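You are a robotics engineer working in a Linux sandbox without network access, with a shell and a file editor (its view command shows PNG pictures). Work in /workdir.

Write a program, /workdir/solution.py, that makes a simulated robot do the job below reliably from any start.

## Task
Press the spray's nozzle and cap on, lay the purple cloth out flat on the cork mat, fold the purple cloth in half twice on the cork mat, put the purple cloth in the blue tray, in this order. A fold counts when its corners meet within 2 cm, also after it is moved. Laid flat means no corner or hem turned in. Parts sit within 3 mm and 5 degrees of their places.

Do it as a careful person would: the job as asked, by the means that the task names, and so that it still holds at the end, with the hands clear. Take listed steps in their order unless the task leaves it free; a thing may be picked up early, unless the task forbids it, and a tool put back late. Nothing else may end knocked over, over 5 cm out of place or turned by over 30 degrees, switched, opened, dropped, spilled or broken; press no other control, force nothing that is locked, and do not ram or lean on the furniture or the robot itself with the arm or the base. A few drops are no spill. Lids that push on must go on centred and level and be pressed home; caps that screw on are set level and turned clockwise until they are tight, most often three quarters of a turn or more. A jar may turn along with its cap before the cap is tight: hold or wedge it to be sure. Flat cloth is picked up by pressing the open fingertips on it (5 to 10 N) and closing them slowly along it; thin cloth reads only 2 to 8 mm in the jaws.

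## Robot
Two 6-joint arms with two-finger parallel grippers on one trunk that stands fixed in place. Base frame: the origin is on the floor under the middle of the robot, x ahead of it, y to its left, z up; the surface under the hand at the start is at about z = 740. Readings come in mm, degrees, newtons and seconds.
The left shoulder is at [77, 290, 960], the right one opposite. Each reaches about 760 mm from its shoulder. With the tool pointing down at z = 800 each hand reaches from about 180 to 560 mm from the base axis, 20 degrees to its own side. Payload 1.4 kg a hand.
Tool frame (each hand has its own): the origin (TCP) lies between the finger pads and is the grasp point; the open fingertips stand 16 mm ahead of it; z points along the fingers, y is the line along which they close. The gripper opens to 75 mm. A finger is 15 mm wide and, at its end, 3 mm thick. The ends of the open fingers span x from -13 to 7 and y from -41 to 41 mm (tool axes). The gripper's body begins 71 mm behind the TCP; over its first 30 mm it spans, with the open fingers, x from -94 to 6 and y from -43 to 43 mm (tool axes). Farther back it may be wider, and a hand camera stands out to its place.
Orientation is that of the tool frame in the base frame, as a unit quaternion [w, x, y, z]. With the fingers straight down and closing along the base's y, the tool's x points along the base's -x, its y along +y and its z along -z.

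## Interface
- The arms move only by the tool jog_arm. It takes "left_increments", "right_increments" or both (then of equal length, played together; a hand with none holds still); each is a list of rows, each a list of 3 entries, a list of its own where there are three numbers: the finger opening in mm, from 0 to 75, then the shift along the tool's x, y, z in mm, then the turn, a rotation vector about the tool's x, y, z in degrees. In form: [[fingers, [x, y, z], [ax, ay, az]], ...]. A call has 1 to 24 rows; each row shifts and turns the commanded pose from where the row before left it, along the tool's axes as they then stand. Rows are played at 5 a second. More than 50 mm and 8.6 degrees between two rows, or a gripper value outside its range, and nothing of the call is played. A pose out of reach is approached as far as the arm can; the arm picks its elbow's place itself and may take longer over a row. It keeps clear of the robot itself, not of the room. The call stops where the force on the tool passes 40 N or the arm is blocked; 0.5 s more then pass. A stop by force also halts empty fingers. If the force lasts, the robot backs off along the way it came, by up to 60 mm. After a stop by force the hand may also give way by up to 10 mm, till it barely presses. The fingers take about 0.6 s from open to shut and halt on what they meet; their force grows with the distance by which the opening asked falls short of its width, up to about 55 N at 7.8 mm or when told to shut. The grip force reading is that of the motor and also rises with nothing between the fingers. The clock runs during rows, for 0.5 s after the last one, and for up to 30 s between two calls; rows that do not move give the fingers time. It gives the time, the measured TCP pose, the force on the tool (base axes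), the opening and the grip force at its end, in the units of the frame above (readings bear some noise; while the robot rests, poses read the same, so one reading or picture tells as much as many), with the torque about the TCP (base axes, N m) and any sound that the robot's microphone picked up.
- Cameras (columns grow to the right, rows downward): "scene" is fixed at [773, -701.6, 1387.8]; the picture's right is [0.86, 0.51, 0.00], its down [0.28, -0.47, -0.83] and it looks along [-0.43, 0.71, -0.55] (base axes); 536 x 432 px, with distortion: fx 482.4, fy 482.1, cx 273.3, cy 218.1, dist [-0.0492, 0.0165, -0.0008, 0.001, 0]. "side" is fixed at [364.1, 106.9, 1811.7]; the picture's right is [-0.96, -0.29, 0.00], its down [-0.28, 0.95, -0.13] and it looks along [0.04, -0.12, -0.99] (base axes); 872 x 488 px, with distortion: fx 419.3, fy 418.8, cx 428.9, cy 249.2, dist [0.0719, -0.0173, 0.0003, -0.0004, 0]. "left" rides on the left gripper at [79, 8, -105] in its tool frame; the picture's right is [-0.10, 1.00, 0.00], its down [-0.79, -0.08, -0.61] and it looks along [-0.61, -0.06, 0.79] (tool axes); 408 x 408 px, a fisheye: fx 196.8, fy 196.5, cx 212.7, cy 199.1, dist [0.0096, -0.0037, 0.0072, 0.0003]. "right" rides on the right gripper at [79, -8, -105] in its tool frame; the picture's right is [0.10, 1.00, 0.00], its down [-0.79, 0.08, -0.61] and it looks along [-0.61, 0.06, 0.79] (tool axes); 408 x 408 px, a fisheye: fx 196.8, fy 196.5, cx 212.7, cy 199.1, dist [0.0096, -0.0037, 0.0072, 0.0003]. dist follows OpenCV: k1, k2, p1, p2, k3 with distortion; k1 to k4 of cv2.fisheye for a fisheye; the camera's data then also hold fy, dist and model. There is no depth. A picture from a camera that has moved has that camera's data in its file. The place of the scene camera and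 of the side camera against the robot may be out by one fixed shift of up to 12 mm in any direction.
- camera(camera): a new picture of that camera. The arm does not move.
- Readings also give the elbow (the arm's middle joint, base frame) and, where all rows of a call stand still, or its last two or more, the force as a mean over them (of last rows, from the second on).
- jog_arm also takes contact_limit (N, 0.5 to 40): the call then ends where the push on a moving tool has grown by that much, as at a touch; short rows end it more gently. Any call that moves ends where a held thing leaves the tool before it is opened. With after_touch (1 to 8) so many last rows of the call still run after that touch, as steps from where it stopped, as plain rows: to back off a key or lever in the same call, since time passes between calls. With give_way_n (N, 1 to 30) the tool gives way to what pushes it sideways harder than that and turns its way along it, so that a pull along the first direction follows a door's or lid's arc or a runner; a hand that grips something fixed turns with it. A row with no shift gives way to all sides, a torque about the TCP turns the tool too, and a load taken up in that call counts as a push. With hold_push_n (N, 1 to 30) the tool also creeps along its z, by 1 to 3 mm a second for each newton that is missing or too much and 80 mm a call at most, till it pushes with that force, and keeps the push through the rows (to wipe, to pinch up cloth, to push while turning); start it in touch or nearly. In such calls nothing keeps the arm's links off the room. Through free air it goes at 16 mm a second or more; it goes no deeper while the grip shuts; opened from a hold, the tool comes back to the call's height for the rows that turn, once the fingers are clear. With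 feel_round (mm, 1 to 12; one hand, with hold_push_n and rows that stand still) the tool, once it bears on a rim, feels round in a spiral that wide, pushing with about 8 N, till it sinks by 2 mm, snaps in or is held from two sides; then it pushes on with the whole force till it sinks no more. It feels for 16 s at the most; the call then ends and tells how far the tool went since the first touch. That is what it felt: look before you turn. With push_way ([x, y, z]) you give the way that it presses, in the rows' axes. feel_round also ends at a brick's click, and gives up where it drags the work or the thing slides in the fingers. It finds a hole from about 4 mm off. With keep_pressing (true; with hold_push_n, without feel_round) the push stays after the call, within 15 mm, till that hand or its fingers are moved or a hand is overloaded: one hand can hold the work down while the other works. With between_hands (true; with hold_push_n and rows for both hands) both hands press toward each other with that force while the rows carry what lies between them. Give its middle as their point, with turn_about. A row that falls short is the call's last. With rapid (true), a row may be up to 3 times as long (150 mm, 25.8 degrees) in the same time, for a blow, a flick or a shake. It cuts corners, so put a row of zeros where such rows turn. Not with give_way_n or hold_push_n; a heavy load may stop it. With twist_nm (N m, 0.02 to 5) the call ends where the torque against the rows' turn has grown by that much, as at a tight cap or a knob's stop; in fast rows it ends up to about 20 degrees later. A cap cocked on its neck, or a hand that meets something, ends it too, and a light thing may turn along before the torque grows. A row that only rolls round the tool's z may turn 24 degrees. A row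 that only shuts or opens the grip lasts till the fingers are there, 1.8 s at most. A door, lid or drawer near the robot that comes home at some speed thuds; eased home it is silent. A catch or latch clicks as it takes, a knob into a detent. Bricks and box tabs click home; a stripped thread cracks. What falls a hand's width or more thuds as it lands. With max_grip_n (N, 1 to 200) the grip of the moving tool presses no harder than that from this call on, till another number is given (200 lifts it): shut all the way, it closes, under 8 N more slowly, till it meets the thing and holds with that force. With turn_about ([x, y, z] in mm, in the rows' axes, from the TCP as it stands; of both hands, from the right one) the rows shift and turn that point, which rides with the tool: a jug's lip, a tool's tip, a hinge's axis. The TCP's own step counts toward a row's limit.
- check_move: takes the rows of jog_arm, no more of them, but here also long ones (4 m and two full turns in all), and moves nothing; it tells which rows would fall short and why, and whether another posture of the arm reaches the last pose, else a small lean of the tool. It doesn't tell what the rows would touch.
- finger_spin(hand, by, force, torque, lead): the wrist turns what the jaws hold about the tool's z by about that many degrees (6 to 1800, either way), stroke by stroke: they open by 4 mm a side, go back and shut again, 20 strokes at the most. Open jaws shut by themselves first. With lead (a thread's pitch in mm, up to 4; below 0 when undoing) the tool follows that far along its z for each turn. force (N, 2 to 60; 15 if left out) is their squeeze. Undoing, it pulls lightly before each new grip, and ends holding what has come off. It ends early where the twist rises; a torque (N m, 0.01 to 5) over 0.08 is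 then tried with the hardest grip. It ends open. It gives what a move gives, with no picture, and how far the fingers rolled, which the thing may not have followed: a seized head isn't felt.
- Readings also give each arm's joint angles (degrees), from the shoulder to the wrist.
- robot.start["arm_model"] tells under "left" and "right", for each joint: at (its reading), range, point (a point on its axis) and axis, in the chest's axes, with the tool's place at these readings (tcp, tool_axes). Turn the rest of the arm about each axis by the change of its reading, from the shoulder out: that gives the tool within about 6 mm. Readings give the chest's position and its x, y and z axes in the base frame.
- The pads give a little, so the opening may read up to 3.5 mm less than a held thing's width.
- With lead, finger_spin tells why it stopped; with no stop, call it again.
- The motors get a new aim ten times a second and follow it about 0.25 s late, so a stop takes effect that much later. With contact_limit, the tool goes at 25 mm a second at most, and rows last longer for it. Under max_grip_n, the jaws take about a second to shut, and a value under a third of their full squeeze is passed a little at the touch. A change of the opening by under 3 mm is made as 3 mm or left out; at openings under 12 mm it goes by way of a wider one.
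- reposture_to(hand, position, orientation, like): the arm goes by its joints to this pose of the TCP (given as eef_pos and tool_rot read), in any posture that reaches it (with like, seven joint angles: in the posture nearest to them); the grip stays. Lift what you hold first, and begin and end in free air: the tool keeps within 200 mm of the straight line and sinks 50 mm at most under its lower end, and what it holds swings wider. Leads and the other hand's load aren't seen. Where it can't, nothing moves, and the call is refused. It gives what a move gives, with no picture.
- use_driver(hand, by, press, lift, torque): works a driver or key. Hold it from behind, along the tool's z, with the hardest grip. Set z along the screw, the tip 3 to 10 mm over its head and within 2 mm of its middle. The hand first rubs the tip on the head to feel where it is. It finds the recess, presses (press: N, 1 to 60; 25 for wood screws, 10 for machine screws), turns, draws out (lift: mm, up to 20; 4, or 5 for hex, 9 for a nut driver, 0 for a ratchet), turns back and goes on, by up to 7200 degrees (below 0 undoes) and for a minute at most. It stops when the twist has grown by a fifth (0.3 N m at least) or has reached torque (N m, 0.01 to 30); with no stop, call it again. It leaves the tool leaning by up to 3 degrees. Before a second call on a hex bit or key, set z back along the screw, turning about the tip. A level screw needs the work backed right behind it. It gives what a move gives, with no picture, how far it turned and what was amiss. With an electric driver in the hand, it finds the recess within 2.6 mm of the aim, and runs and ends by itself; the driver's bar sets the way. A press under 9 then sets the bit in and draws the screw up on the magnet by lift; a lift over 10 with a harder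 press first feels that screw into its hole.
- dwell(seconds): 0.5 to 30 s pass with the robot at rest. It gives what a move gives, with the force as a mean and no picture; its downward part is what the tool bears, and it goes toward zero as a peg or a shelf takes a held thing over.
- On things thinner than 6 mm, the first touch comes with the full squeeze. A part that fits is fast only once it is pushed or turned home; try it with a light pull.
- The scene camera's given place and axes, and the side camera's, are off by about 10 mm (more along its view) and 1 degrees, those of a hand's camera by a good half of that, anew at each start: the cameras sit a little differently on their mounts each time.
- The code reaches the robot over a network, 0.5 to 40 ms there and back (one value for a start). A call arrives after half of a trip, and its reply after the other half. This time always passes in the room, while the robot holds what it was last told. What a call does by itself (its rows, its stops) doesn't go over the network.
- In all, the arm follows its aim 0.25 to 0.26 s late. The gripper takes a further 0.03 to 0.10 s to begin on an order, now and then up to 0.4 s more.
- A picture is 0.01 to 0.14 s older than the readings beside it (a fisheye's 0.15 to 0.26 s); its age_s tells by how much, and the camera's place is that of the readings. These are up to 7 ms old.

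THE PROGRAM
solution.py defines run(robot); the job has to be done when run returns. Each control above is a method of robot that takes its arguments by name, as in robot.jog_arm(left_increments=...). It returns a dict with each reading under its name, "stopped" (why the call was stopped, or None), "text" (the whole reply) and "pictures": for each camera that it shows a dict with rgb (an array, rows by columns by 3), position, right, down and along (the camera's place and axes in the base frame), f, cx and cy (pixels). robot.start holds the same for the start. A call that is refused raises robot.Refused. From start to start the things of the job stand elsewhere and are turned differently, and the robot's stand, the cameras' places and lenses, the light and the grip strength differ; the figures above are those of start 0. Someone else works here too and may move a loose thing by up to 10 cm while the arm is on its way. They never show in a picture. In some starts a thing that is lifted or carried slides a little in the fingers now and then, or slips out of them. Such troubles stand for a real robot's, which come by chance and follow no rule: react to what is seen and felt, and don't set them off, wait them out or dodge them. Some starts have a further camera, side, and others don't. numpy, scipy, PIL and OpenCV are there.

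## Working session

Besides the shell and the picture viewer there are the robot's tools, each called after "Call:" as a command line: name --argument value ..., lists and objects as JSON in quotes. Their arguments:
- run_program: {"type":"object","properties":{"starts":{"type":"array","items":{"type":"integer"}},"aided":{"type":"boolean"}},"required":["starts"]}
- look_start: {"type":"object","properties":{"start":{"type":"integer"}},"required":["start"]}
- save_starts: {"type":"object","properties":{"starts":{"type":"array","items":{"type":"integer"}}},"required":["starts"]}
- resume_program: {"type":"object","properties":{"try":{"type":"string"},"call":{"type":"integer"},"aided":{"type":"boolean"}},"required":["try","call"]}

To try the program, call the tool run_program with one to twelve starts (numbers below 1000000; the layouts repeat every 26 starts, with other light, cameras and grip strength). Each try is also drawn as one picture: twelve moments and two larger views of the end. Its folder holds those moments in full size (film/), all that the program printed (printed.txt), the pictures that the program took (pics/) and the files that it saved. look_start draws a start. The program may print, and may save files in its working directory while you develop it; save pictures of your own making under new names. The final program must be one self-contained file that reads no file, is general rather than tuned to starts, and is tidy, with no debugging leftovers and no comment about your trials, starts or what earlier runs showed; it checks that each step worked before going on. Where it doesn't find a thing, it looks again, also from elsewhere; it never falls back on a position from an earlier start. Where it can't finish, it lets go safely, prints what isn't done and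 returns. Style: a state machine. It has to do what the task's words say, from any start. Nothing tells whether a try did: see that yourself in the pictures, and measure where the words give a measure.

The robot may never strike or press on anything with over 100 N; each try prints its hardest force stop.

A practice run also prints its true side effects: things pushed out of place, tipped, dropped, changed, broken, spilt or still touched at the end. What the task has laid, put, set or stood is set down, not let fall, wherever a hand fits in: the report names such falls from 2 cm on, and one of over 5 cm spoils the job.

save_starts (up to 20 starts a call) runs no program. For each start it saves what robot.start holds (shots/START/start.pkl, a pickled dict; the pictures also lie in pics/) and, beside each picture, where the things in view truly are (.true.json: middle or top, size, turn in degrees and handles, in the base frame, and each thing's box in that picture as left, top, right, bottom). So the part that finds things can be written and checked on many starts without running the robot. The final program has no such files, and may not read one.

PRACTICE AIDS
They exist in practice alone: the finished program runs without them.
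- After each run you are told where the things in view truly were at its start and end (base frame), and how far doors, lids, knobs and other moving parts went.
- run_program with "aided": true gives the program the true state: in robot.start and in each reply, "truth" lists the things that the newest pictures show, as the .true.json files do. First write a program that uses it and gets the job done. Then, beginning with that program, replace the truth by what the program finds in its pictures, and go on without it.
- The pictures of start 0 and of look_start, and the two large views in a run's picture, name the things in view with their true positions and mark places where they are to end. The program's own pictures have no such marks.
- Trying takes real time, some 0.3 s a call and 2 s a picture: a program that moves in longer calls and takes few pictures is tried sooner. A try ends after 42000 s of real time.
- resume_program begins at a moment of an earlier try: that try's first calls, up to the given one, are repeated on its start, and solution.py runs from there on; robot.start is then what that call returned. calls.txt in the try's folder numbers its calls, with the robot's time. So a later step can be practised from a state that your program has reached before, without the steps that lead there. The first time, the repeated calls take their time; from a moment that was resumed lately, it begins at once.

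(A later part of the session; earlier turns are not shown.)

```bash
cd /workdir; cat src/cloth.py src/clothsee.py
```

```text
# ---------------------------------------------------------------- handling the cloth

SHUT = 1.2


def outline_in(views, plan, z=MAT_Z + 2.0):
    """The outline of the largest patch of cloth that views show, or None."""
    round_brush = cv2.getStructuringElement(cv2.MORPH_ELLIPSE, (9, 9))
    patches = blobs(cv2.morphologyEx(cloth_map(views, plan, z).astype(np.uint8), cv2.MORPH_CLOSE, round_brush), 4000)
    return Outline(patches[0], plan, views) if patches else None


def survey(rig, aside=0.0):
    """The cloth's outline, seen from above by both hands' cameras, which follow it if it lies off the mat's middle."""
    centre = rig.mat.centre
    plan = TopMap(centre - [260.0, 400.0, 0.0], centre + [340.0, 520.0, 0.0])
    for otherwise in (150.0, -70.0, 0.0):
        poses = {arm: (vec(min(centre[0] - 90.0, 410.0), centre[1] + arm.kin.sign * 150.0 + aside, 1010.0),
                       tool_axes(aside / 6.0 - arm.kin.sign * 25.0, 22.0)) for arm in rig.arms}
        glide(rig, poses, {arm: [OPEN] for arm in rig.arms})
        found = outline_in([arm.look() for arm in rig.arms], plan)
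        better = otherwise if found is None else np.clip(found.centre[1] - centre[1], -70.0, 150.0)
        if found is not None and abs(better - aside) < 120.0:
            return found
        aside = better
    raise Failed("the cloth is not to be seen")


def pinch_postures(spots, weight, tilt=10.0):
    """Postures for the hands at spots, and their cost.

    A spot is a point for the fingertips, a direction that the jaws are to be near, and any further points to be reached."""
    costs = {arm: weight * np.abs(wrap(2.0 * (YAWS + 90.0 - heading(jaws)))) / 2.0 + 0.15 * np.abs(wrap(YAWS - outward(arm, tip)))
             + 0.7 * np.abs(TILTS - tilt) + np.maximum(TILTS - 30.0, 0.0) + sum(strain(arm, *tip_pose(point, POSTURES)) for point in further)
             for arm, (tip, jaws, *further) in spots.items()}
    return best_postures({arm: spot[0] for arm, spot in spots.items()}, dict.fromkeys(spots, POSTURES), costs, (0.0, 70.0))


def hover(rig, seen, tips, postures):
    """Bring the hands over spots of the cloth and check that it still lies as it was seen. Returns the hands' views."""
    goals = {arm: tip_pose(tips[arm] + UP * 115.0, postures[arm]) if arm in tips else home(arm)
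             for arm in rig.arms if arm not in holding(rig)}
    glide(rig, goals)
    rig.play({arm: path(arm.aimed, tip_pose(tips[arm] + UP * 70.0, postures[arm])) for arm in tips})
    views = {}
    for arm, tip in tips.items():
        if norm(tip_of(arm.pose) - tip - UP * 70.0) > 25.0:
            raise Failed(f"the {arm.side} hand did not get over the cloth")
        view = views[arm] = arm.look()
        view.origin, view.axes = arm.model.camera(arm.q)
        near = (norm(seen.plan.xy - tip[:2]) < 70.0) & (ndimage.distance_transform_edt(seen.mask) > 8.0)
        missing = np.mean(seen.plan.of(view, bare(view.image), MAT_Z + 2.0)[near] > 0.5)
        log('   hover', arm.side, yt(postures[arm]), round(float(missing), 2))
        if missing > 0.15:
            raise Failed("the cloth is not where it was seen")
    return views


def press(arm, poses, push, grips=None, **options):
    """Play poses while the fingertips are pressed down."""
    return arm.play(poses, grips, hold_push_n=push, push_way=(arm.axes.T @ -UP).tolist(), max_grip_n=200.0, **options)


def stroke(rig, shifts, openings, push):
    """Hand by hand, press the fingertips down and move the fingers from one opening to another while the hand shifts."""
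    wait, rows = 9, 7
    for arm, shift in shifts.items():
        poses = [None] * wait + [(arm.aimed[0] + shift * k / rows, arm.aimed[1]) for k in range(1, rows + 1)] + [None]
        press(arm, poses, push, [openings[0]] * wait + list(np.linspace(*openings, rows + 1)[1:]))


def lower(rig, tips, postures, opening, height=12.0, rounds=1):
    """Bring the open fingertips to a height over spots, placed so that they land on them under a push."""
    goals = {arm: tip_pose(tips[arm] - 7.0 * at_height(postures[arm][:, 2], 0.0) + UP * height, postures[arm]) for arm in tips}
    rig.play({arm: path(arm.aimed, goals[arm], 15.0) + [None] for arm in tips}, dict.fromkeys(tips, [opening]))
    for _ in range(rounds):
        settle(rig, goals)


def pinch(rig, tips, postures, opening, shifts=None):
    """Pinch the cloth up at spots. A hand that gets nothing tries once more, pressing harder."""
    lower(rig, tips, postures, opening)
    stroke(rig, shifts or dict.fromkeys(tips, np.zeros(3)), (opening, SHUT), 7.0)
    log('   pinch', [(arm.side[0], (tip_of(arm.pose) - tips[arm]).round(1).tolist(), arm.width, arm.force[2]) for arm in tips])
    for arm in set(tips) - set(holding(rig)):
        rise(rig, [arm], UP * 12.0)
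        lower(rig, {arm: at_height(tip_of(arm.pose), MAT_Z)}, postures, opening)
        stroke(rig, {arm: np.zeros(3)}, (opening, SHUT), 10.0)
        log('   repinch', arm.side, arm.width)
    check_grip(rig, list(tips), opening)


def check_grip(rig, arms, opening):
    if set(holding(rig)) != set(arms):
        release(rig, arms, opening)
        raise Failed("the fingers did not get the cloth")


def settle(rig, goals):
    """Work off what the soft joints have left of a move."""
    fixes = {arm: (arm.aimed[0] + 0.85 * (point - arm.point), from_rotvec(0.7 * to_rotvec(axes @ arm.axes.T)) @ arm.aimed[1])
             for arm, (point, axes) in goals.items()}
    rig.play({arm: [fix, None] for arm, fix in fixes.items()})


def rise(rig, arms, by=UP * 70.0):
    rig.play({arm: path(arm.pose, (arm.point + by, arm.axes), 12.0) for arm in arms})


def release(rig, arms, opening=40.0):
    rig.play(dict.fromkeys(arms, [None] * 4), dict.fromkeys(arms, np.linspace(SHUT, opening, 5)[1:]))
    rise(rig, arms)


def holding(rig):
    return [arm for arm in rig.arms if arm.grip == SHUT and 0.4 < arm.width < 14.0]


def waypoints(stages, step=60.0):
    """Points at most a step apart on the straight ways between stages, without the first."""
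    points = []
    for a, b in zip(stages, stages[1:]):
        count = int(np.ceil(max(np.abs(b - a).max(), 1.0) / step))
        points += [a + (b - a) * k / count for k in range(1, count + 1)]
    return points


def carry(rig, ways, wishes, step=22.0):
    """Lead the cloth along ways, and check that it stays in the hands."""
    poses, cost = plan_carry({arm: arm.aimed for arm in ways}, ways, wishes, step)
    if cost > 1000.0:
        raise Failed("the hands cannot follow the way that the cloth has to go")
    stopped = rig.play(poses)
    if stopped or set(holding(rig)) != set(ways):
        raise Failed(f"the cloth was not carried all the way ({stopped or 'it left the fingers'})")


def work_place(rig):
    """Where the flat cloth's middle is to lie: all on the mat, as handy as may be, and with room between it and the bottle."""
    x, y, _ = rig.posts["bottle"][0]
    least = y + 128.0 + np.sqrt(max(138.0 ** 2 - (x - strip_edge(rig) + 14.0) ** 2, 95.0 ** 2))
    return rig.mat.centre + np.clip(vec(450.0, max(least, -80.0), MAT_Z) - rig.mat.centre, [-16.0, -24.0, 0.0], [16.0, 22.0, 0.0])


def strip_edge(rig):
    """How far ahead the once folded cloth's loose edges are to lie."""
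    return max(rig.mat.centre[0] - 30.0, 430.0)


def drape(rig, arm):
    """Let the cloth hang from one hand and draw it across the mat, so that its lowest corner trails."""
    tip, side = tip_of(arm.aimed), arm.kin.sign
    middle = vec(min(rig.mat.centre[0], 470.0), *rig.mat.centre[1:])
    way = waypoints([tip, at_height(tip, max(tip[2], MAT_Z + 120.0)), middle + vec(0.0, side * 290.0, 340.0),
                     middle + vec(0.0, side * -50.0, 40.0), middle + vec(0.0, side * -130.0, 16.0)])
    carry(rig, {arm: way}, {arm: [tool_axes(side * -45.0, 15.0)] * len(way)}, 26.0)
    release(rig, [arm])


def fetch(rig, seen, corners, depth=24.0):
    """Take the first of some corners that a hand reaches well, and drape the cloth from it."""
    options = []
    for rank, corner in enumerate(corners):
        tip = corner.point + unit(corner.inward + unit(seen.centre - corner.point)) * depth
        for arm in rig.arms:
            postures, cost = pinch_postures({arm: (tip, np.cross(UP, corner.inward))}, 0.3)
            options.append((cost + 40.0 * rank + 60.0 * (arm is rig.right), arm, tip, postures))
    cost, arm, tip, postures = min(options, key=lambda option: option[0])
    if cost > 1000.0:
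        raise Failed("the cloth is out of reach")
    hover(rig, seen, {arm: tip}, postures)
    pinch(rig, {arm: tip}, postures, 52.0)
    drape(rig, arm)


class Span:
    """Both hands holding the cloth. A stage is the middle between them, their line's turn from the y axis and their distance."""

    def __init__(self, rig):
        self.rig = rig
        self.first = self.stage()
        self.axes = {arm: rot(2, -self.first[3]) @ arm.axes for arm in rig.arms}

    def stage(self):
        left, right = (tip_of(arm.aimed) for arm in self.rig.arms)
        return np.r_[(left + right) / 2.0, wrap(heading(left - right) - 90.0), norm((left - right)[:2])]

    def go(self, stages, step=22.0, lean=0.0):
        """Go through stages, leaning the hands about their line by the end."""
        scale = vec(1.0, 1.0, 1.0, 3.0, 1.0)
        way = [stage / scale for stage in waypoints([stage * scale for stage in [self.stage()] + stages])]
        leans = np.linspace(0.0, lean, len(way) + 1)[1:]
        ways = {arm: [w[:3] + arm.kin.sign * w[4] / 2.0 * along(90.0 + w[3]) for w in way] for arm in self.axes}
        wishes = {arm: [rot(2, w[3]) @ rot(1, -more) @ axes for w, more in zip(way, leans)] for arm, axes in self.axes.items()}
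        carry(self.rig, ways, wishes, step)

    def tension(self):
        left, right = self.rig.arms
        return float((right.force - left.force) @ unit(left.point - right.point)) / 2.0

    def stretch(self, most):
        """Draw the hands apart till the cloth is taut. Returns their distance."""
        stage, slack = self.stage(), None
        for _ in range(20):
            if stage[4] > most:
                break
            step = 4.0 if slack is not None and self.tension() > slack + 1.0 else 8.0
            out = along(90.0 + stage[3]) * step / 2.0
            self.rig.play({arm: [(arm.aimed[0] + arm.kin.sign * out, arm.aimed[1]), None, None] for arm in self.axes}, exact=True)
            stage = self.stage()
            slack = min(self.tension(), 1.5) if slack is None else slack
            if self.tension() > slack + 2.5:
                break
        log('   tension', round(self.tension(), 1), round(norm(tip_of(self.rig.left.pose) - tip_of(self.rig.right.pose))), round(stage[4]))
        return stage[4] + PAR['ease']


def hem_cost(seen, first, second):
    """How little the outline from one corner to another looks like a whole hem with clean corners."""
    chord = second.point - first.point
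    stretch = seen.stretch(first.index, first.index + (second.index - first.index) % len(seen.points))
    bend = np.abs(np.cross(stretch - first.point, unit(chord))[:, 2]).max()
    length = 0.5 * max(SIDE - 6.0 - norm(chord), 0.0) + 1.5 * max(norm(chord) - SIDE - 6.0, 0.0)
    return length + 0.6 * bend + sum(0.3 * max(90.0 - c.angle, 0.0) + 0.6 * max(c.angle - 92.0, 0.0) for c in (first, second))


def grip_spot(corner, depth):
    return corner.point + corner.inward * depth, np.cross(UP, corner.inward)


def choose_grips(rig, seen, corners, last, depth):
    """The two corners to spread the cloth from, other than those held last: spots and postures for the hands."""
    pairs = [(hem_cost(seen, a, b) + 60.0 * all(any(norm((c.point - p)[:2]) < 65.0 for p in last) for c in (a, b)), a, b)
             for a in corners for b in corners if norm(a.point - b.point) > 150.0]
    options = []
    for unlike, *pair in sorted(pairs, key=lambda pair: pair[0])[:5]:
        for ends in (pair, pair[::-1]):
            turn = abs(wrap(heading(ends[0].point - ends[1].point) - 90.0))
            if turn < 115.0:
                spots = {arm: grip_spot(corner, depth) for arm, corner in zip(rig.arms, ends)}
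                postures, cost = pinch_postures(spots, PAR['jw'])
                toward = (seen.centre - ends[0].point) @ np.cross(ends[0].point - ends[1].point, UP) > 0.0
                options.append((unlike + 0.06 * cost + 0.1 * turn + 6.0 * toward + 1000.0 * (cost > 1000.0), unlike,
                                {arm: spot[0] for arm, spot in spots.items()}, postures))
    cost, *best = min(options, key=lambda option: option[0], default=[1000.0])
    return best if cost < 1000.0 else None


def spread(rig, seen, tips, postures, opening=44.0):
    """Hang the cloth taut between both hands and lay it on the mat, the held edge leading. Returns where that edge ends."""
    def gathered(arm, axes, line):
        return 0.5 * opening * abs(axes[:, 1] @ line) * line

    hover(rig, seen, tips, postures)
    line = unit(tips[rig.left] - tips[rig.right])
    pinch(rig, tips, postures, opening, {arm: -arm.kin.sign * gathered(arm, postures[arm], line) - UP for arm in tips})
    span, place = Span(rig), work_place(rig)
    first = span.first
    way = -np.sign((seen.centre - first[:3]) @ along(first[3]))
    end = place[0] + way * 112.0
    start = np.clip(end - way * 390.0, 240.0, 710.0)

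    def stage(x, z):
        return vec(x, place[1], MAT_Z + z, 0.0, width)

    width = first[4]
    span.go([first + vec(0.0, 0.0, 110.0, 0.0, 0.0), stage(np.clip(first[0], 380.0, 500.0), 320.0)], 30.0)
    width = span.stretch(330.0)
    span.go([stage(start, 315.0)], 30.0)
    spy('hang')
    level = max(abs(end - start) - 275.0, 71.0)
    span.go([stage(start + way * 70.0, 240.0), stage(start + way * level, 240.0)] + [stage(end - way * back, z) for back, z in PAR['prof']])
    costs = {arm: angle_between(POSTURES, span.axes[arm]) + angle_between(POSTURES, arm.axes)
             + strain(arm, *tip_pose(tip_of(arm.aimed), halfway(POSTURES, arm.axes)), spare=-5.0) for arm in tips}
    level_postures, cost = best_postures({arm: tip_of(arm.aimed) for arm in tips}, dict.fromkeys(tips, POSTURES), costs)
    if cost > 1000.0:
        return release(rig, rig.arms) or []
    log('   laid', way, first[3], first[4], width, [(yt(span.axes[a]), yt(level_postures[a])) for a in tips])
    rig.play({arm: path(arm.aimed, tip_pose(tip_of(arm.aimed), level_postures[arm])) for arm in tips})
    spy('laid')
    shifts = {arm: arm.kin.sign * gathered(arm, arm.axes, along(90.0)) + way * gathered(arm, arm.axes, along(0.0)) for arm in tips}
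    stroke(rig, shifts, (SHUT, opening), 4.0)
    ends = [tip_of(arm.pose) for arm in tips]
    rise(rig, rig.arms)
    return ends


# ---------------------------------------------------------------- seeing the cloth

SIDE = 297.0


def purple(image):
    """How purple each pixel is, from 0 to 1."""
    red, green, blue = np.moveaxis(image / (image.sum(-1, keepdims=True) + 0.08), -1, 0)
    return np.clip(np.minimum((red + blue) / 2.0 - green, 3.0 * (np.minimum(red, blue) - green)) / 0.075, 0.0, 1.0)


def bare(image):
    """How surely each pixel shows the bench, the mat or the tray, from 0 to 1."""
    return (1.0 - purple(image)) * ((image.max(-1) > 0.55) | (image[..., 0] > 1.5 * image[..., 2] + 0.05))


class TopMap:
    """A plan of the bench at 1 mm a cell; rows run along x and columns along y."""

    def __init__(self, low, high):
        self.low = np.asarray(low, float)[:2]
        x, y = np.meshgrid(np.arange(low[0], high[0]), np.arange(low[1], high[1]), indexing="ij")
        self.xy = np.stack([x, y], -1)

    def of(self, view, image, z):
        return view.sample(image, np.dstack([self.xy, np.full(self.xy.shape[:2], z)]))


def cloth_map(views, plan, z=MAT_Z + 2.0):
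    """Cells that some view shows purple and none shows as bare bench, mat or tray."""
    cloth, ground = (np.max([plan.of(view, kind(view.image), z) for view in views], axis=0) for kind in (purple, bare))
    return (cloth > 0.5) & (ground < 0.5)


class Outline:
    """The cloth's outline on the bench, as points 1 mm apart, with its convex corners."""

    def __init__(self, mask, plan, views):
        self.mask, self.plan, self.views = mask, plan, views
        contour = max(cv2.findContours(mask.astype(np.uint8), cv2.RETR_EXTERNAL, cv2.CHAIN_APPROX_NONE)[0], key=len)
        points = ndimage.gaussian_filter1d(contour[:, 0, ::-1] + plan.low, 1.5, axis=0, mode="wrap")
        points = np.vstack([points, points[:1]])
        length = np.concatenate([[0.0], np.cumsum(norm(np.diff(points, axis=0)))])
        steps = np.arange(0.0, length[-1], 1.0)
        self.points = np.column_stack([np.interp(steps, length, column) for column in points.T] + [0 * steps + MAT_Z])
        self.area = cv2.contourArea(contour) / SIDE ** 2
        self.centre = at_height(plan.xy[mask].mean(0), MAT_Z)
        if self.turning(20).sum() < 0:
            self.points = self.points[::-1]
        turning = self.turning(22)
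        peaks = (turning == ndimage.maximum_filter1d(turning, 41, mode="wrap")) & (turning > 28.0)
        self.corners = [Corner(self, index) for index in np.flatnonzero(peaks)]

    def turning(self, reach):
        ahead = np.roll(self.points, -reach, 0) - self.points
        return wrap(heading(ahead) - heading(np.roll(ahead, reach, 0)))

    def stretch(self, first, last):
        return self.points[np.arange(first, last) % len(self.points)]


class Corner:
    """A convex corner of the outline: its point, its inner angle and the direction into the cloth."""

    def __init__(self, outline, index):
        self.index = index
        self.point = outline.points[index]
        back, ahead = outline.stretch(index - 40, index - 8)[::-1], outline.stretch(index + 8, index + 40)
        self.sides = [unit(side[16:].mean(0) - side[:16].mean(0)) for side in (back, ahead)]
        self.angle = np.degrees(np.arccos(np.clip(self.sides[0] @ self.sides[1], -1.0, 1.0)))
        self.inward = unit(unit(back.mean(0) - self.point) + unit(ahead.mean(0) - self.point))


class Quad:
    """Four straight lines fitted to an outline. The corners run anticlockwise."""

    def __init__(self, outline):
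        points = outline.points
        box = np.pad(cv2.boxPoints(cv2.minAreaRect(points[:, :2].astype(np.float32))), [(0, 0), (0, 1)], constant_values=MAT_Z)
        corners = box[np.argsort(heading(box - box.mean(0)))].astype(float)
        for _ in range(4):
            ways = np.roll(corners, -1, 0) - corners
            share = ((points[:, None] - corners) * ways).sum(-1) / norm(ways) ** 2
            off = np.cross(points[:, None] - corners, unit(ways))[..., 2]
            lines = []
            for k in range(4):
                near = (np.abs(off).argmin(1) == k) & (np.abs(share[:, k] - 0.5) < 0.42)
                slope, shift = np.polyfit(share[near, k], off[near, k], 1) if near.sum() > 20 else (0.0, 0.0)
                out = np.cross(unit(ways[k]), UP)
                lines.append((corners[k] + shift * out, ways[k] + slope * out))
            corners = np.array([p + u * np.cross(q - p, v)[2] / np.cross(u, v)[2] for (p, u), (q, v) in zip(lines[-1:] + lines, lines)])
        self.corners, self.centre = corners, corners.mean(0)
        self.ways = np.roll(corners, -1, 0) - corners
        self.sides = norm(self.ways)
        self.gaps = norm(points[:, None] - corners).min(0)
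        self.wobble = np.abs(off).min(1).max()


def reach_of(view, point, way, aside):
    """How far the cloth reaches from a point near its middle along a way, on lines moved aside by up to a vector."""
    steps = np.arange(85.0, 200.0, 0.5)
    points = point + steps[:, None] * way + np.linspace(0.0, 1.0, 7)[:, None, None] * aside
    red, _, blue = np.moveaxis(view.image, -1, 0)
    cork = view.sample((red - blue) / (red + blue + 0.05), points) > 0.12
    bench = view.sample(bare(view.image), points) > 0.85
    return float(np.median(steps[(cork | bench).argmax(1)]))


class Tray:
    """The blue tray: a square with a low rim."""

    HALF, FLOOR, RIM = 108.0, 744.0, 770.0

    def __init__(self, centre, yaw):
        self.centre, self.axes = at_height(centre, self.FLOOR), rot(2, yaw)

    @classmethod
    def find(cls, views, mat):
        """The tray, if the views together show all of it."""
        plan = TopMap(mat.centre - [250.0, 100.0, 0.0], mat.centre + [480.0, 620.0, 0.0])
        mask = np.zeros(plan.xy.shape[:2], bool)
        for view in views:
            red, green, blue = np.moveaxis(view.image / (view.image.sum(-1, keepdims=True) + 0.1), -1, 0)
            shown = ((green - red > 0.05) & (blue - green > 0.06)).astype(np.float32)
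            mask |= (plan.of(view, shown, cls.FLOOR) > 0.5) & (plan.of(view, shown, cls.RIM) > 0.5)
        patches = blobs(mask, 5000)
        if not patches:
            return None
        centre, sides, yaw = cv2.minAreaRect(plan.xy[patches[0]].astype(np.float32))
        log('   tray', np.array(centre) - mat.centre[:2], np.array(sides), yaw)
        return cls(centre, (yaw + 45.0) % 90.0 - 45.0) if np.abs(np.array(sides) - 2.0 * cls.HALF).max() < 22.0 else None

    def local(self, points):
        return ((points - self.centre) @ self.axes)[..., :2]
```

```bash
cd /workdir; cat src/plan.py src/arm.py; cat src/exp_fold3.py src/exp_job.py
```

```text
# ---------------------------------------------------------------- choosing postures

PAD = vec(2.0, 0.0, 16.0)
HAND_BALLS = np.array([[-14, 20, -25, 14], [-40, 22, -55, 20], [-76, 34, -90, 22], [-20, 34, -90, 22],
                       [-26, 72, -118, 18], [-66, 58, -118, 18]], float)
HAND_BALLS = np.vstack([HAND_BALLS, HAND_BALLS * [1, -1, 1, 1],
                        [[-44, 0, -150, 48], [-52, 0, -200, 64], [40, 0, -135, 14], [80, 0, -104, 22]]])
BALL_RADII = np.concatenate([HAND_BALLS[:, 3], [40.0, 36.0, 36.0, 36.0, 50.0, 62.0]])
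ARM_RADII = BALL_RADII + np.concatenate([np.zeros(len(HAND_BALLS)), [34.0, 22.0, 8.0, 0.0, 0.0, 0.0]])
CHEST_X, CHEST_TOP = 165.0, 960.0
# Room round the mat that is not the job's (low and high corner): wall, parts board, repair stand, leaflet.
KEEP_OUT = np.array([[[-900, 480, 0], [900, 900, 2000]], [[-85, -500, 0], [135, -328, 757]],
                     [[-85, -900, 0], [135, -500, 782]], [[162, -900, 0], [360, -353, 1005]]], float)
YAWS, TILTS = (grid.ravel() for grid in np.meshgrid(np.arange(-180.0, 180.0, 7.5), np.arange(-20.0, 76.0, 5.0)))
POSTURES = tool_axes(YAWS, TILTS)
EASINGS = np.array([from_rotvec([x, y, 0.0]) @ rot(2, z) for x in range(-70, 71, 10) for y in range(-70, 71, 10)
                    for z in (-90, -65, -45, -30, -15, 0, 15, 30, 45, 65, 90) if np.hypot(x, y) < 75.0])


def angle_between(a, b):
    return np.degrees(np.arccos(np.clip(((a * b).sum((-1, -2)) - 1.0) / 2.0, -1.0, 1.0)))


def halfway(a, b):
    """The postures midway between others."""
    left, _, right = np.linalg.svd(a + b)
    return left @ right


def lowest_tip(axes):
    """How far the fingertips reach below the TCP."""
    return -axes[..., 2, 2] * 16.0 + np.maximum(-axes[..., 2, 0] * 7.0, axes[..., 2, 0] * 13.0)


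def tip_pose(tip, axes, pad=PAD):
    """The pose that puts a spot of the pads over a point and the fingertips' lowest corner at its height."""
    point = tip - axes @ pad
    point[..., 2] = tip[..., 2] + lowest_tip(axes)
    return point, axes


def tip_of(pose):
    return at_height(pose[0] + pose[1] @ PAD, pose[0][2] - lowest_tip(pose[1]))


def balls(arm, point, axes):
    """Centres of balls that cover the hand and the forearm."""
    _, elbow, wrist, hand = arm.kin.chain(arm.kin.inverse(point, axes))[:4]
    links = [elbow + (wrist - elbow) * share for share in (0.0, 0.25, 0.5, 0.75, 1.0)] + [(wrist + hand) / 2]
    return np.concatenate([point[..., None, :] + HAND_BALLS[:, :3] @ np.swapaxes(axes, -1, -2), np.stack(links, -2)], -2)


def gap(first, second):
    """The least distance between two sets of balls."""
    squares = (first ** 2).sum(-1)[..., None] + (second ** 2).sum(-1)[..., None, :] - 2.0 * first @ np.swapaxes(second, -1, -2)
    return (np.sqrt(np.abs(squares)) - ARM_RADII[:, None] - ARM_RADII).min((-1, -2))


def headroom(centres, rig, posts=None):
    """The least distance of balls from the bench, the chest, the room kept out of, the tray's rim and upright posts."""
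    x, y, z = np.moveaxis(centres, -1, 0)
    chest = np.hypot(np.maximum(x - CHEST_X, 0.0), np.maximum(z - CHEST_TOP, 0.0))
    room = np.minimum(z - TABLE_Z, chest)
    local = np.concatenate([rig.mat.local(centres), z[..., None]], -1)
    for low, high in KEEP_OUT:
        room = np.minimum(room, norm(np.maximum(np.maximum(low - local, local - high), 0.0)))
    if rig.tray is not None:
        beside = np.abs(np.abs(rig.tray.local(centres)).max(-1) - Tray.HALF)
        room = np.minimum(room, np.hypot(np.maximum(beside - 3.0, 0.0), np.maximum(z - Tray.RIM, 0.0)))
    for place, radius, top in (rig.posts if posts is None else posts).values():
        beside = np.maximum(norm(centres[..., :2] - place[:2]) - radius, 0.0)
        room = np.minimum(room, np.hypot(beside, np.maximum(z - top, 0.0)))
    return (room - BALL_RADII).min(-1)


def strain(arm, point, axes, lifts=(0.0,), spare=3.0, posts=None):
    """A cost for what poses lack of reach and room, also when lifted; 1000 or more if they cannot be taken."""
    cost = 0.0
    for lift in lifts:
        margin = arm.margin(point + UP * lift, axes)
        room = headroom(balls(arm, point + UP * lift, axes), arm.rig, posts)
        cost = cost + 1000.0 * (margin < spare) + 4.0 * np.maximum(8.0 - margin, 0.0)
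        cost = cost + 1000.0 * (room < 2.0) + 2.0 * np.maximum(12.0 - room, 0.0)
    return cost


def best_postures(tips, options, costs, lifts=(0.0,)):
    """The cheapest of each arm's options for its fingertips' spot that keep the arms apart, and the cost of them all."""
    arms = list(tips)
    costs = [costs[arm] + strain(arm, *tip_pose(tips[arm], options[arm]), lifts) for arm in arms]
    order = [np.argsort(cost)[:150] for cost in costs]
    if len(arms) == 1:
        return {arms[0]: options[arms[0]][order[0][0]]}, costs[0].min()
    first, second = (balls(arm, *tip_pose(tips[arm], options[arm][best])) for arm, best in zip(arms, order))
    apart = gap(first[:, None], second[None])
    total = costs[0][order[0]][:, None] + costs[1][order[1]] + 1000.0 * (apart < 30.0) + 4.0 * np.maximum(60.0 - apart, 0.0)
    picks = np.unravel_index(total.argmin(), total.shape)
    return {arm: options[arm][best[pick]] for arm, best, pick in zip(arms, order, picks)}, total.min()


def home(arm):
    """A pose at the arm's own side, clear of the work."""
    return vec(300.0, 290.0 * arm.kin.sign, 1030.0), tool_axes(0.0, 5.0)


def joint_ways(ends, step=35.0):
    """Poses for each arm between two sets of joint angles, in equal numbers of rows, kept from dipping to the bench."""
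    for count in range(1, 200):
        ways = {arm: arm.model.tool(a + (b - a) * np.linspace(0, 1, count + 1)[:, None]) for arm, (a, b) in ends.items()}
        if all(norm(np.diff(points, axis=0)).max() < step and angle_between(axes[1:], axes[:-1]).max() < 7.5
               for points, axes in ways.values()):
            break
    for points, _ in ways.values():
        points[:, 2] = np.maximum(points[:, 2], min(points[0, 2], points[-1, 2], MAT_Z + 110.0))
    return ways


def glide(rig, goals, grips=None):
    """Move hands through free air by their joints, by the shortest route that keeps them clear."""
    now = {arm: arm.kin.inverse(*arm.aim) for arm in rig.arms}
    end = {arm: arm.model.joints(*goals[arm]) if arm in goals else now[arm] for arm in rig.arms}
    rest = {arm: arm.model.joints(*home(arm)) for arm in rig.arms}
    stops = {arm: [(now[arm], now[arm]), (end[arm], end[arm]), (now[arm], end[arm])]
             + [(rest[arm], rest[arm]), (rest[arm], end[arm]), (now[arm], rest[arm])] * (arm in goals) for arm in rig.arms}
    routes = [[now, end]] + [[now, *({rig.left: a, rig.right: b} for a, b in zip(left, right)), end]
                             for left in stops[rig.left] for right in stops[rig.right]]
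    best = None
    for route in sorted(routes, key=lambda r: sum(max(np.abs(a[arm] - b[arm]).max() for arm in a) for a, b in zip(r, r[1:]))):
        legs = [joint_ways({arm: (a[arm], b[arm]) for arm in a}) for a, b in zip(route, route[1:])
                if any(a[arm] is not b[arm] for arm in a)]
        if not legs:
            return None
        ways = {arm: [np.concatenate([leg[arm][k][1:] for leg in legs]) for k in (0, 1)] for arm in rig.arms}
        covers = [balls(arm, *ways[arm]) for arm in rig.arms]
        room = np.min([gap(*covers) - 35.0] + [headroom(cover, rig) for arm, cover in zip(rig.arms, covers) if arm in goals], 0)
        lack = min(15.0, room[0], room[-1]) - 1.0 - room.min()
        if best is None or lack < best[0]:
            best = lack, ways
        if lack <= 0.0:
            break
    if best[0] > 15.0:
        raise Failed("there is no clear way for the arms")
    return rig.play({arm: list(zip(*best[1][arm])) for arm in goals}, grips)


def plan_carry(starts, ways, wishes, step=22.0):
    """Poses that lead fingertips along ways together, each hand as near as it can be to the axes wished for, and their cost."""
    last, poses, worst = starts, {arm: [] for arm in ways}, 0.0
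    for k in range(len(next(iter(ways.values())))):
        tips = {arm: way[k] for arm, way in ways.items()}
        options = {arm: EASINGS @ wishes[arm][k] for arm in ways}
        costs = {arm: angle_between(EASINGS, np.eye(3)) + angle_between(options[arm], last[arm][1]) ** 2 / 60.0 for arm in ways}
        postures, cost = best_postures(tips, options, costs)
        goals, worst = {arm: tip_pose(tips[arm], postures[arm]) for arm in ways}, max(worst, cost)
        count = max(len(path(last[arm], goals[arm], step)) for arm in ways)
        for arm in ways:
            start, spin = tip_of(last[arm]), to_rotvec(last[arm][1].T @ postures[arm])
            poses[arm] += [tip_pose(start + (tips[arm] - start) * share, last[arm][1] @ from_rotvec(spin * share))
                           for share in np.arange(1, count + 1) / count]
        last = goals
    return poses, worst

# ---------------------------------------------------------------- arms

class Failed(Exception):
    """A step did not work; the message says what was seen or felt."""


class GiveUp(Exception):
    """The job cannot be finished; the message says why."""


def path(start, end, step=30.0, turn=7.0):
    """Evenly spaced poses on the straight way from one pose to another, without the first."""
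    spin = to_rotvec(start[1].T @ end[1])
    count = int(np.ceil(max(1.0, norm(end[0] - start[0]) / step, norm(spin) / turn)))
    return [(start[0] + (end[0] - start[0]) * k / count, start[1] @ from_rotvec(spin * k / count))
            for k in range(1, count + 1)]


class Arm:
    """One arm. Its point and axes are the true pose of the tool, as far as the model knows it."""

    LINK_GIVE = vec(0.04, 0.04, 0.05, 0.5, 0.7, 0.7)
    MOTOR_GIVE = vec(0.15, 0.125, 0.125, 1.8, 2.2, 2.5)

    def __init__(self, rig, side, start):
        self.rig, self.side = rig, side
        self.kin = Kinematics(start["arm_model"][side], start["chest position"])
        self.read(start)
        camera = View(start["pictures"][side])
        point, axes = self.aim = self.kin.forward(self.q)
        self.model = TrueArm(self.kin, (axes.T @ (camera.origin - point), axes.T @ camera.axes))
        self.grip = min(self.width, OPEN)
        self.held, self.unloaded = None, []

    def read(self, reply):
        angles = np.delete(np.array(reply[self.side + "_joint angles"], float), 2)
        self.q = self.kin.inverse(np.array(reply[self.side + "_eef_pos"], float), self.kin.forward(angles)[1])
        if np.abs(self.q - angles).max() > 1.0:
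            self.q = angles
        self.width = reply[self.side + "_grip_width"]
        self.force = np.array(reply.get(self.side + "_mean force") or reply[self.side + "_ft_force"], float)

    @property
    def pose(self):
        return self.model.tool(self.q)

    @property
    def point(self):
        return self.pose[0]

    @property
    def axes(self):
        return self.pose[1]

    @property
    def aimed(self):
        """The true pose that the motors are told to hold."""
        return self.model.tool(self.kin.inverse(*self.aim))

    def resync(self, lost, exact=False):
        """Keep the notion of the commanded pose near the measured one: stops and limits change it."""
        point, axes = self.kin.forward(self.q)
        miss, turn = point - self.aim[0], to_rotvec(self.aim[1].T @ axes)
        share = 1.0 if lost else 0.0 if exact else 1.0 if norm(miss) > 20.0 or norm(turn) > 6.0 else 0.15
        self.aim = self.aim[0] + share * miss, self.aim[1] @ from_rotvec(share * turn)

    def margin(self, point, axes):
        return self.kin.margin(self.model.joints(point, axes))

    def rows(self, poses, grips):
        """Rows that take the commanded pose through true poses, and the commanded pose after each."""
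        rows, aims = [], [self.aim]
        for pose, grip in zip(poses, grips):
            point, axes = aims[-1]
            goal = aims[-1] if pose is None else self.kin.forward(self.model.joints(*pose))
            shift, turn = axes.T @ (goal[0] - point), to_rotvec(axes.T @ goal[1])
            shift, turn = shift / max(1.0, norm(shift) / 49.0), turn / max(1.0, norm(turn) / 8.5)
            rows.append([float(np.clip(grip, 0.0, OPEN)), shift.tolist(), turn.tolist()])
            aims.append((point + axes @ shift, axes @ from_rotvec(turn)))
        return rows, aims[1:]

    def play(self, poses, grips=None, **options):
        return self.rig.play({self: poses}, None if grips is None else {self: grips}, **options)

    def move(self, point, axes=None, step=30.0, grip=None, **options):
        start = self.aimed
        poses = path(start, (np.asarray(point, float), start[1] if axes is None else axes), step)
        return self.play(poses, None if grip is None else [grip] * len(poses), **options)

    def shift(self, by, **options):
        return self.move(self.aimed[0] + by, **options)

    def sink(self, goal, axes, most=3.0, step=2.5, onward=False):
        """Go straight down to a point in short steps, or till the push passes most (N), gives way or something snaps.

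        Under a push the soft joints would swing the tool aside, so the command leads against that.
        It starts in free air unless it goes onward from a touch. Returns the push, the height and whether it snapped."""
        self.unloaded = self.unloaded if onward else []
        point, push, peak, snapped = self.point, 3.0 * onward, 0.0, False
        for _ in range(70):
            give = vec(0.0, 0.0, -np.clip(point[2] - goal[2], 0.5, step), 0.0, 0.0, 0.0)
            if push:
                give = self.kin.deflection(self.q, self.LINK_GIVE + self.MOTOR_GIVE)
                give *= -min(3.0, 4.0 / give[2])
            lean = to_rotvec(axes @ self.axes.T) - self.kin.deflection(self.q, self.LINK_GIVE)[3:] * push
            lean *= 0.25 * (norm(lean) > 1.5)
            aside = at_height(goal - point, 0.0) * (0.8 if push else 0.45)
            aimed = self.aimed
            stopped = self.play([(aimed[0] + give[:3] + aside, from_rotvec(give[3:] + lean) @ aimed[1]), None, None], exact=True)
            recent = self.unloaded[-8:] or [self.force[2]]
            push = self.force[2] - np.median(recent)
            if push < np.clip(np.ptp(recent) + 1.5, 3.0, 6.0):
                self.unloaded.append(self.force[2])
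                push = 0.0
            point = self.point + self.kin.deflection(self.q, self.LINK_GIVE)[:3] * push
            peak, snapped = max(peak, push), "snap" in str(self.rig.reply.get("heard"))
            log('      sink', round(push, 1), point - goal, self.force, snapped)
            if snapped or stopped or push > most or peak > max(push + 6.0, 9.0) or point[2] < goal[2] + 0.4:
                break
            if push and norm((point - goal)[:2]) > 7.0:
                break
        return push, point[2], snapped

    def fingers(self, opening, rows=1, **options):
        openings = np.linspace(min(self.width, OPEN), opening, rows + 1)[1:]
        return self.play([None] * rows, openings, **options)

    def glimpse(self):
        """The hand camera's view, placed by the arm's model alone: best for seeing things against the hand."""
        self.play([None] * 2)
        view = View(self.rig.picture(self.side))
        view.origin, view.axes = self.model.camera(self.q)
        return view

    def look(self):
        """The hand camera's view, placed by the mat. A view from a new posture also refines the model."""
        view = self.glimpse()
        if all(np.abs(pose[0] - self.q).max() > 5.0 for pose in self.model.poses):
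            self.model.learn(view, self.q, self.width, self.rig.mat)
        view.origin, view.axes = self.model.camera(self.q)
        self.rig.mat.locate(view, (0.25, 1.5))
        return view


class Rig:
    """The robot: both arms and the fixed cameras."""

    def __init__(self, robot):
        self.robot = robot
        self.left, self.right = self.arms = [Arm(self, side, robot.start) for side in ("left", "right")]
        self.fixed = {name: None for name in ("scene", "side") if name in robot.start["pictures"]}
        self.mat = self.tray = None
        self.posts = {}

    def picture(self, name):
        return self.robot.camera(camera=name)["pictures"][name]

    def look(self, name):
        """A fixed camera's view, placed by the mat the first time that it shows the mat well."""
        view = View(self.picture(name))
        if self.fixed[name] is not None:
            view.origin, view.axes = self.fixed[name]
        elif self.mat.locate(view, (1.0, 15.0)) is not None:
            self.fixed[name] = view.origin, view.axes
        view.placed = self.fixed[name] is not None
        return view

    def play(self, poses, grips=None, exact=False, **options):
        """Play poses (None: stay) and openings for one arm or both. Returns why it stopped, if it did."""
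        grips = grips or {}
        count = max(len(p) for p in poses.values())
        plans = {}
        for arm, way in poses.items():
            openings = list(grips.get(arm, [arm.grip]))
            plans[arm] = arm.rows(list(way) + [None] * (count - len(way)), openings + openings[-1:] * count)
        for first in range(0, count, 24):
            rows = {arm.side + "_increments": plan[0][first:first + 24] for arm, plan in plans.items()}
            self.reply = self.robot.jog_arm(**rows, **options)
            for arm in self.arms:
                arm.read(self.reply)
            for arm, (played, aims) in plans.items():
                last = min(first + 24, count) - 1
                arm.grip, arm.aim = played[last][0], aims[last]
                arm.resync(bool(self.reply["stopped"]) or "hold_push_n" in options, exact)
            if self.reply["stopped"]:
                return self.reply["stopped"]
        return None

def at_corner(hold, e=None):
    if MATTRUE[0] is None: return ''
    C = tc(); e = hold.corner if e is None else e
    d = np.column_stack([(C - e) @ hold.way, (C - e) @ hold.side, C[:, 2] - e[2]]); return ' '.join(f'{i}:{ints(d[i])}' for i in range(4) if norm(d[i]) < 80)
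def ytl(A):
    L=np.degrees(np.arcsin(A[2,1])); return yt(A)+(int(round(L)),)
def lying(tag, holds, pic=True):
    if MATTRUE[0] is None: return log('   ',tag,*[ytl(a.axes) for a in holds])
    W[0].rig.look('scene').tag = tag
    for a in holds:
        if pic and globals().get('HANDS'): a.glimpse().tag = tag
    log('   ', tag, *[f'{a.side[0]} w{a.width} {ytl(a.axes)} ' + at_corner(h) for a, h in holds.items()])
def held(tag, holds):
    if MATTRUE[0] is None: return log('   ',tag,*[ytl(a.axes) for a in holds],round(gap(*[balls(a,*a.pose) for a in W[0].rig.arms])) if W[0] else '')
    W[0].rig.look('scene').tag = tag
    log('   ', tag, *[f'{a.side[0]} w{a.width} {ytl(a.axes)} ' + at_corner(h, tip_of(a.pose)) for a, h in holds.items()])
def both(tag, arm, hold, goal, wish):
    miss=int(angle_between(arm.axes,wish))
    if MATTRUE[0] is None: return log('   ',tag,ytl(arm.axes),miss)
    W[0].rig.look('scene').tag = tag
    log('   ', tag, f'w{arm.width}', miss, at_corner(hold, tip_of(arm.pose)), '|', at_corner(goal))

def draw(what,*a):
    if not globals().get('DRAW'): return
    v={k:random.choice(o) for k,o in DRAW.get(what,{}).items()}
    if v: PAR.update(v); log('DRAW',what,v)
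PAR.update(dips=(1.3,2.4),pushes=(7.,10.),far=430.,overs=(6.,-4.),in3=26.,g3=40.,lean3=0.,fall3=(20.,0.),h3=[22,26,32,42,52,58,58,58],prof3=((110.,58.),(58.,50.),(22.,30.),(0.,14.)),hx=11.,lean1=15.,pre=20.,depth1=21.,depth2=20.,fall2=(20.,30.),
  arc2=[[(20,65,.98,-5,5,-5),(45,90,.98,-20,10,-10)],[(70,75,.98,-35,15,-15),(90,58,.98,-45,20,-15)],[(110,50,.98,-45,25,-15)],[(130,46,.98,-35,30,-15)],[(150,42,.98,-22,35,-15)],[(168,32,.99,-8,40,-15),(180,14,1.,0,40,-15)]])
def stack(tag,arm):
    if MATTRUE[0] is None: return log('   ',tag,ytl(arm.axes))
    W[0].rig.look('scene').tag=tag; C=tc(); (a,b),(c,d)=LAST['prs']; C=C[[a,b,d,c]]
    log('   ',tag,f'w{arm.width}',ytl(arm.axes),'grip',ints(C[3]-tip_of(arm.pose)),'DAB-C',*[ints(p-C[3]) for p in C[:3]],'max',int(norm(C[:,None]-C).max()))

PAR.update(how3='stroke',more2=2.,fine=(20.,36.),overs=(6.,2.))
def closeups(q,tag):
    rig=W[0].rig
    if not globals().get('CLOSE') or tag=='look': return
    todo=[]
    if tag=='fold1' and q.sides.min()<175: todo=[(vec(1,1,0),45.,55.),(vec(1,-1,0),-45.,55.)]
    if tag in('fold2','tray') and q.sides.max()<200: todo=[(vec(1,-1,0),b,e) for b,e in ((-45.,45.),(-100.,45.),(-70.,75.))]
    for d,b,e in todo:
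        p=q.corners[(q.corners@d).argmax()]
        try: v=eye_on(rig,p-10*d,b,e)
        except Failed as x: v=None
        if v is None: log('   no closeup',b,e); continue
        v.tag='close_'+tag; v.mount=(q.corners,p); w=v.origin-p; log('   closeup',tag,int(heading(w)),int(np.degrees(np.arcsin(unit(w)[2]))),int(norm(w)))
    if todo:
        glide(rig,{a:home(a) for a in rig.arms}); v=rig.look('scene'); v.tag='far_'+tag; v.mount=(q.corners,p)
PAR.update(lean2=40.,sink1=6.)
def tw(n): return world(T(n)['centre'])
def st(tag,*names):
    if MATTRUE[0] is None: return
    log('   ',tag,[(n,tw(n).round(1).tolist(),T(n).get('yaw'),T(n).get('tilt')) for n in names if any(n in k for k in W[0].truth)])
def misalign(arm,held,bottle):
    if MATTRUE[0] is None: return
    believed=arm.point+arm.axes@held.centre-bottle.centre; true=tw(held.name)-tw('bottle')+UP*13.5
    e=true-believed; a=unit(np.cross(arm.axes[:,1],UP))
    log('   MISALIGN ahead',round(e@a,1),'side',round(e@arm.axes[:,1],1),'z',round(e[2],1),yt(arm.axes))
def print(*a): log('PRINT',*a)
def experiment(w,rig,extra):
    G=globals()
    if rig is None: job=Job(w); w.rig=job.rig; name='calibrate'
    else: job,name=extra
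    name=(rig and G.get('FORCE')) or name
    state=getattr(job,name); next_variant()
    if rig is not None and getattr(job,'bottle',None) is None and not job.loose: job.bottle=Bottle(tw('bottle')-UP*13.5)
    if not hasattr(job.rig,'tray'): job.rig.tray=None
    if rig is not None: job.recheck=job.look_at_cloth if job.rig.tray else job.locate_tray
    for a in job.rig.arms: a.__dict__.setdefault('empty',SHUT)
    if G.get('SHUTS') and rig is None:
        for i in range(99):
            try: os.mkdir(f'/tmp/var_{TAG}_s{i}'); G['SHUT']=SHUTS[i%len(SHUTS)]; log('SHUT',SHUT); break
            except FileExistsError: pass
    if not hasattr(job,'seen'):
        job.seen=survey(job.rig) if not job.loose and name not in('look_at_cloth','fold_second') else None
    now=lambda: getattr(job.rig,'reply',{'t':0})['t']
    try:
        while state and state.__name__ not in STOP and now()<G.get('TMAX',400):
            log('STATE',state.__name__,now())
            try: state=state()
            except (Failed,w.Refused) as e:
                log('FAILED',e); state=None if G.get('NOREC') else job.recover
            if state and state.__name__=='find_parts' and G.get('NOSPRAY'):
                job.loose=[]; job.bottle=Bottle(tw('bottle')-UP*13.5); state=job.locate_tray
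            if state and state.__name__=='finish' and G.get('LOOP'): log('DONE',now()); job.visits={}; state=job.start_over('again',job.open_square)
            if state and G.get('LOOP') and MATTRUE[0] is not None:
                if state.__name__=='take_end' and LAST.get('m1',0)>20: state=job.start_over('miss1',job.open_strip)
                if state.__name__=='stow_cloth' and LAST.get('m2',0)>36: state=job.start_over('miss2',job.open_square)
            if state and state.__name__ in CHECK: checkpoint(state.__name__,(job,state.__name__))
    except GiveUp as e: job.stand_down(e)
    log('END',now(),job.visits)
```

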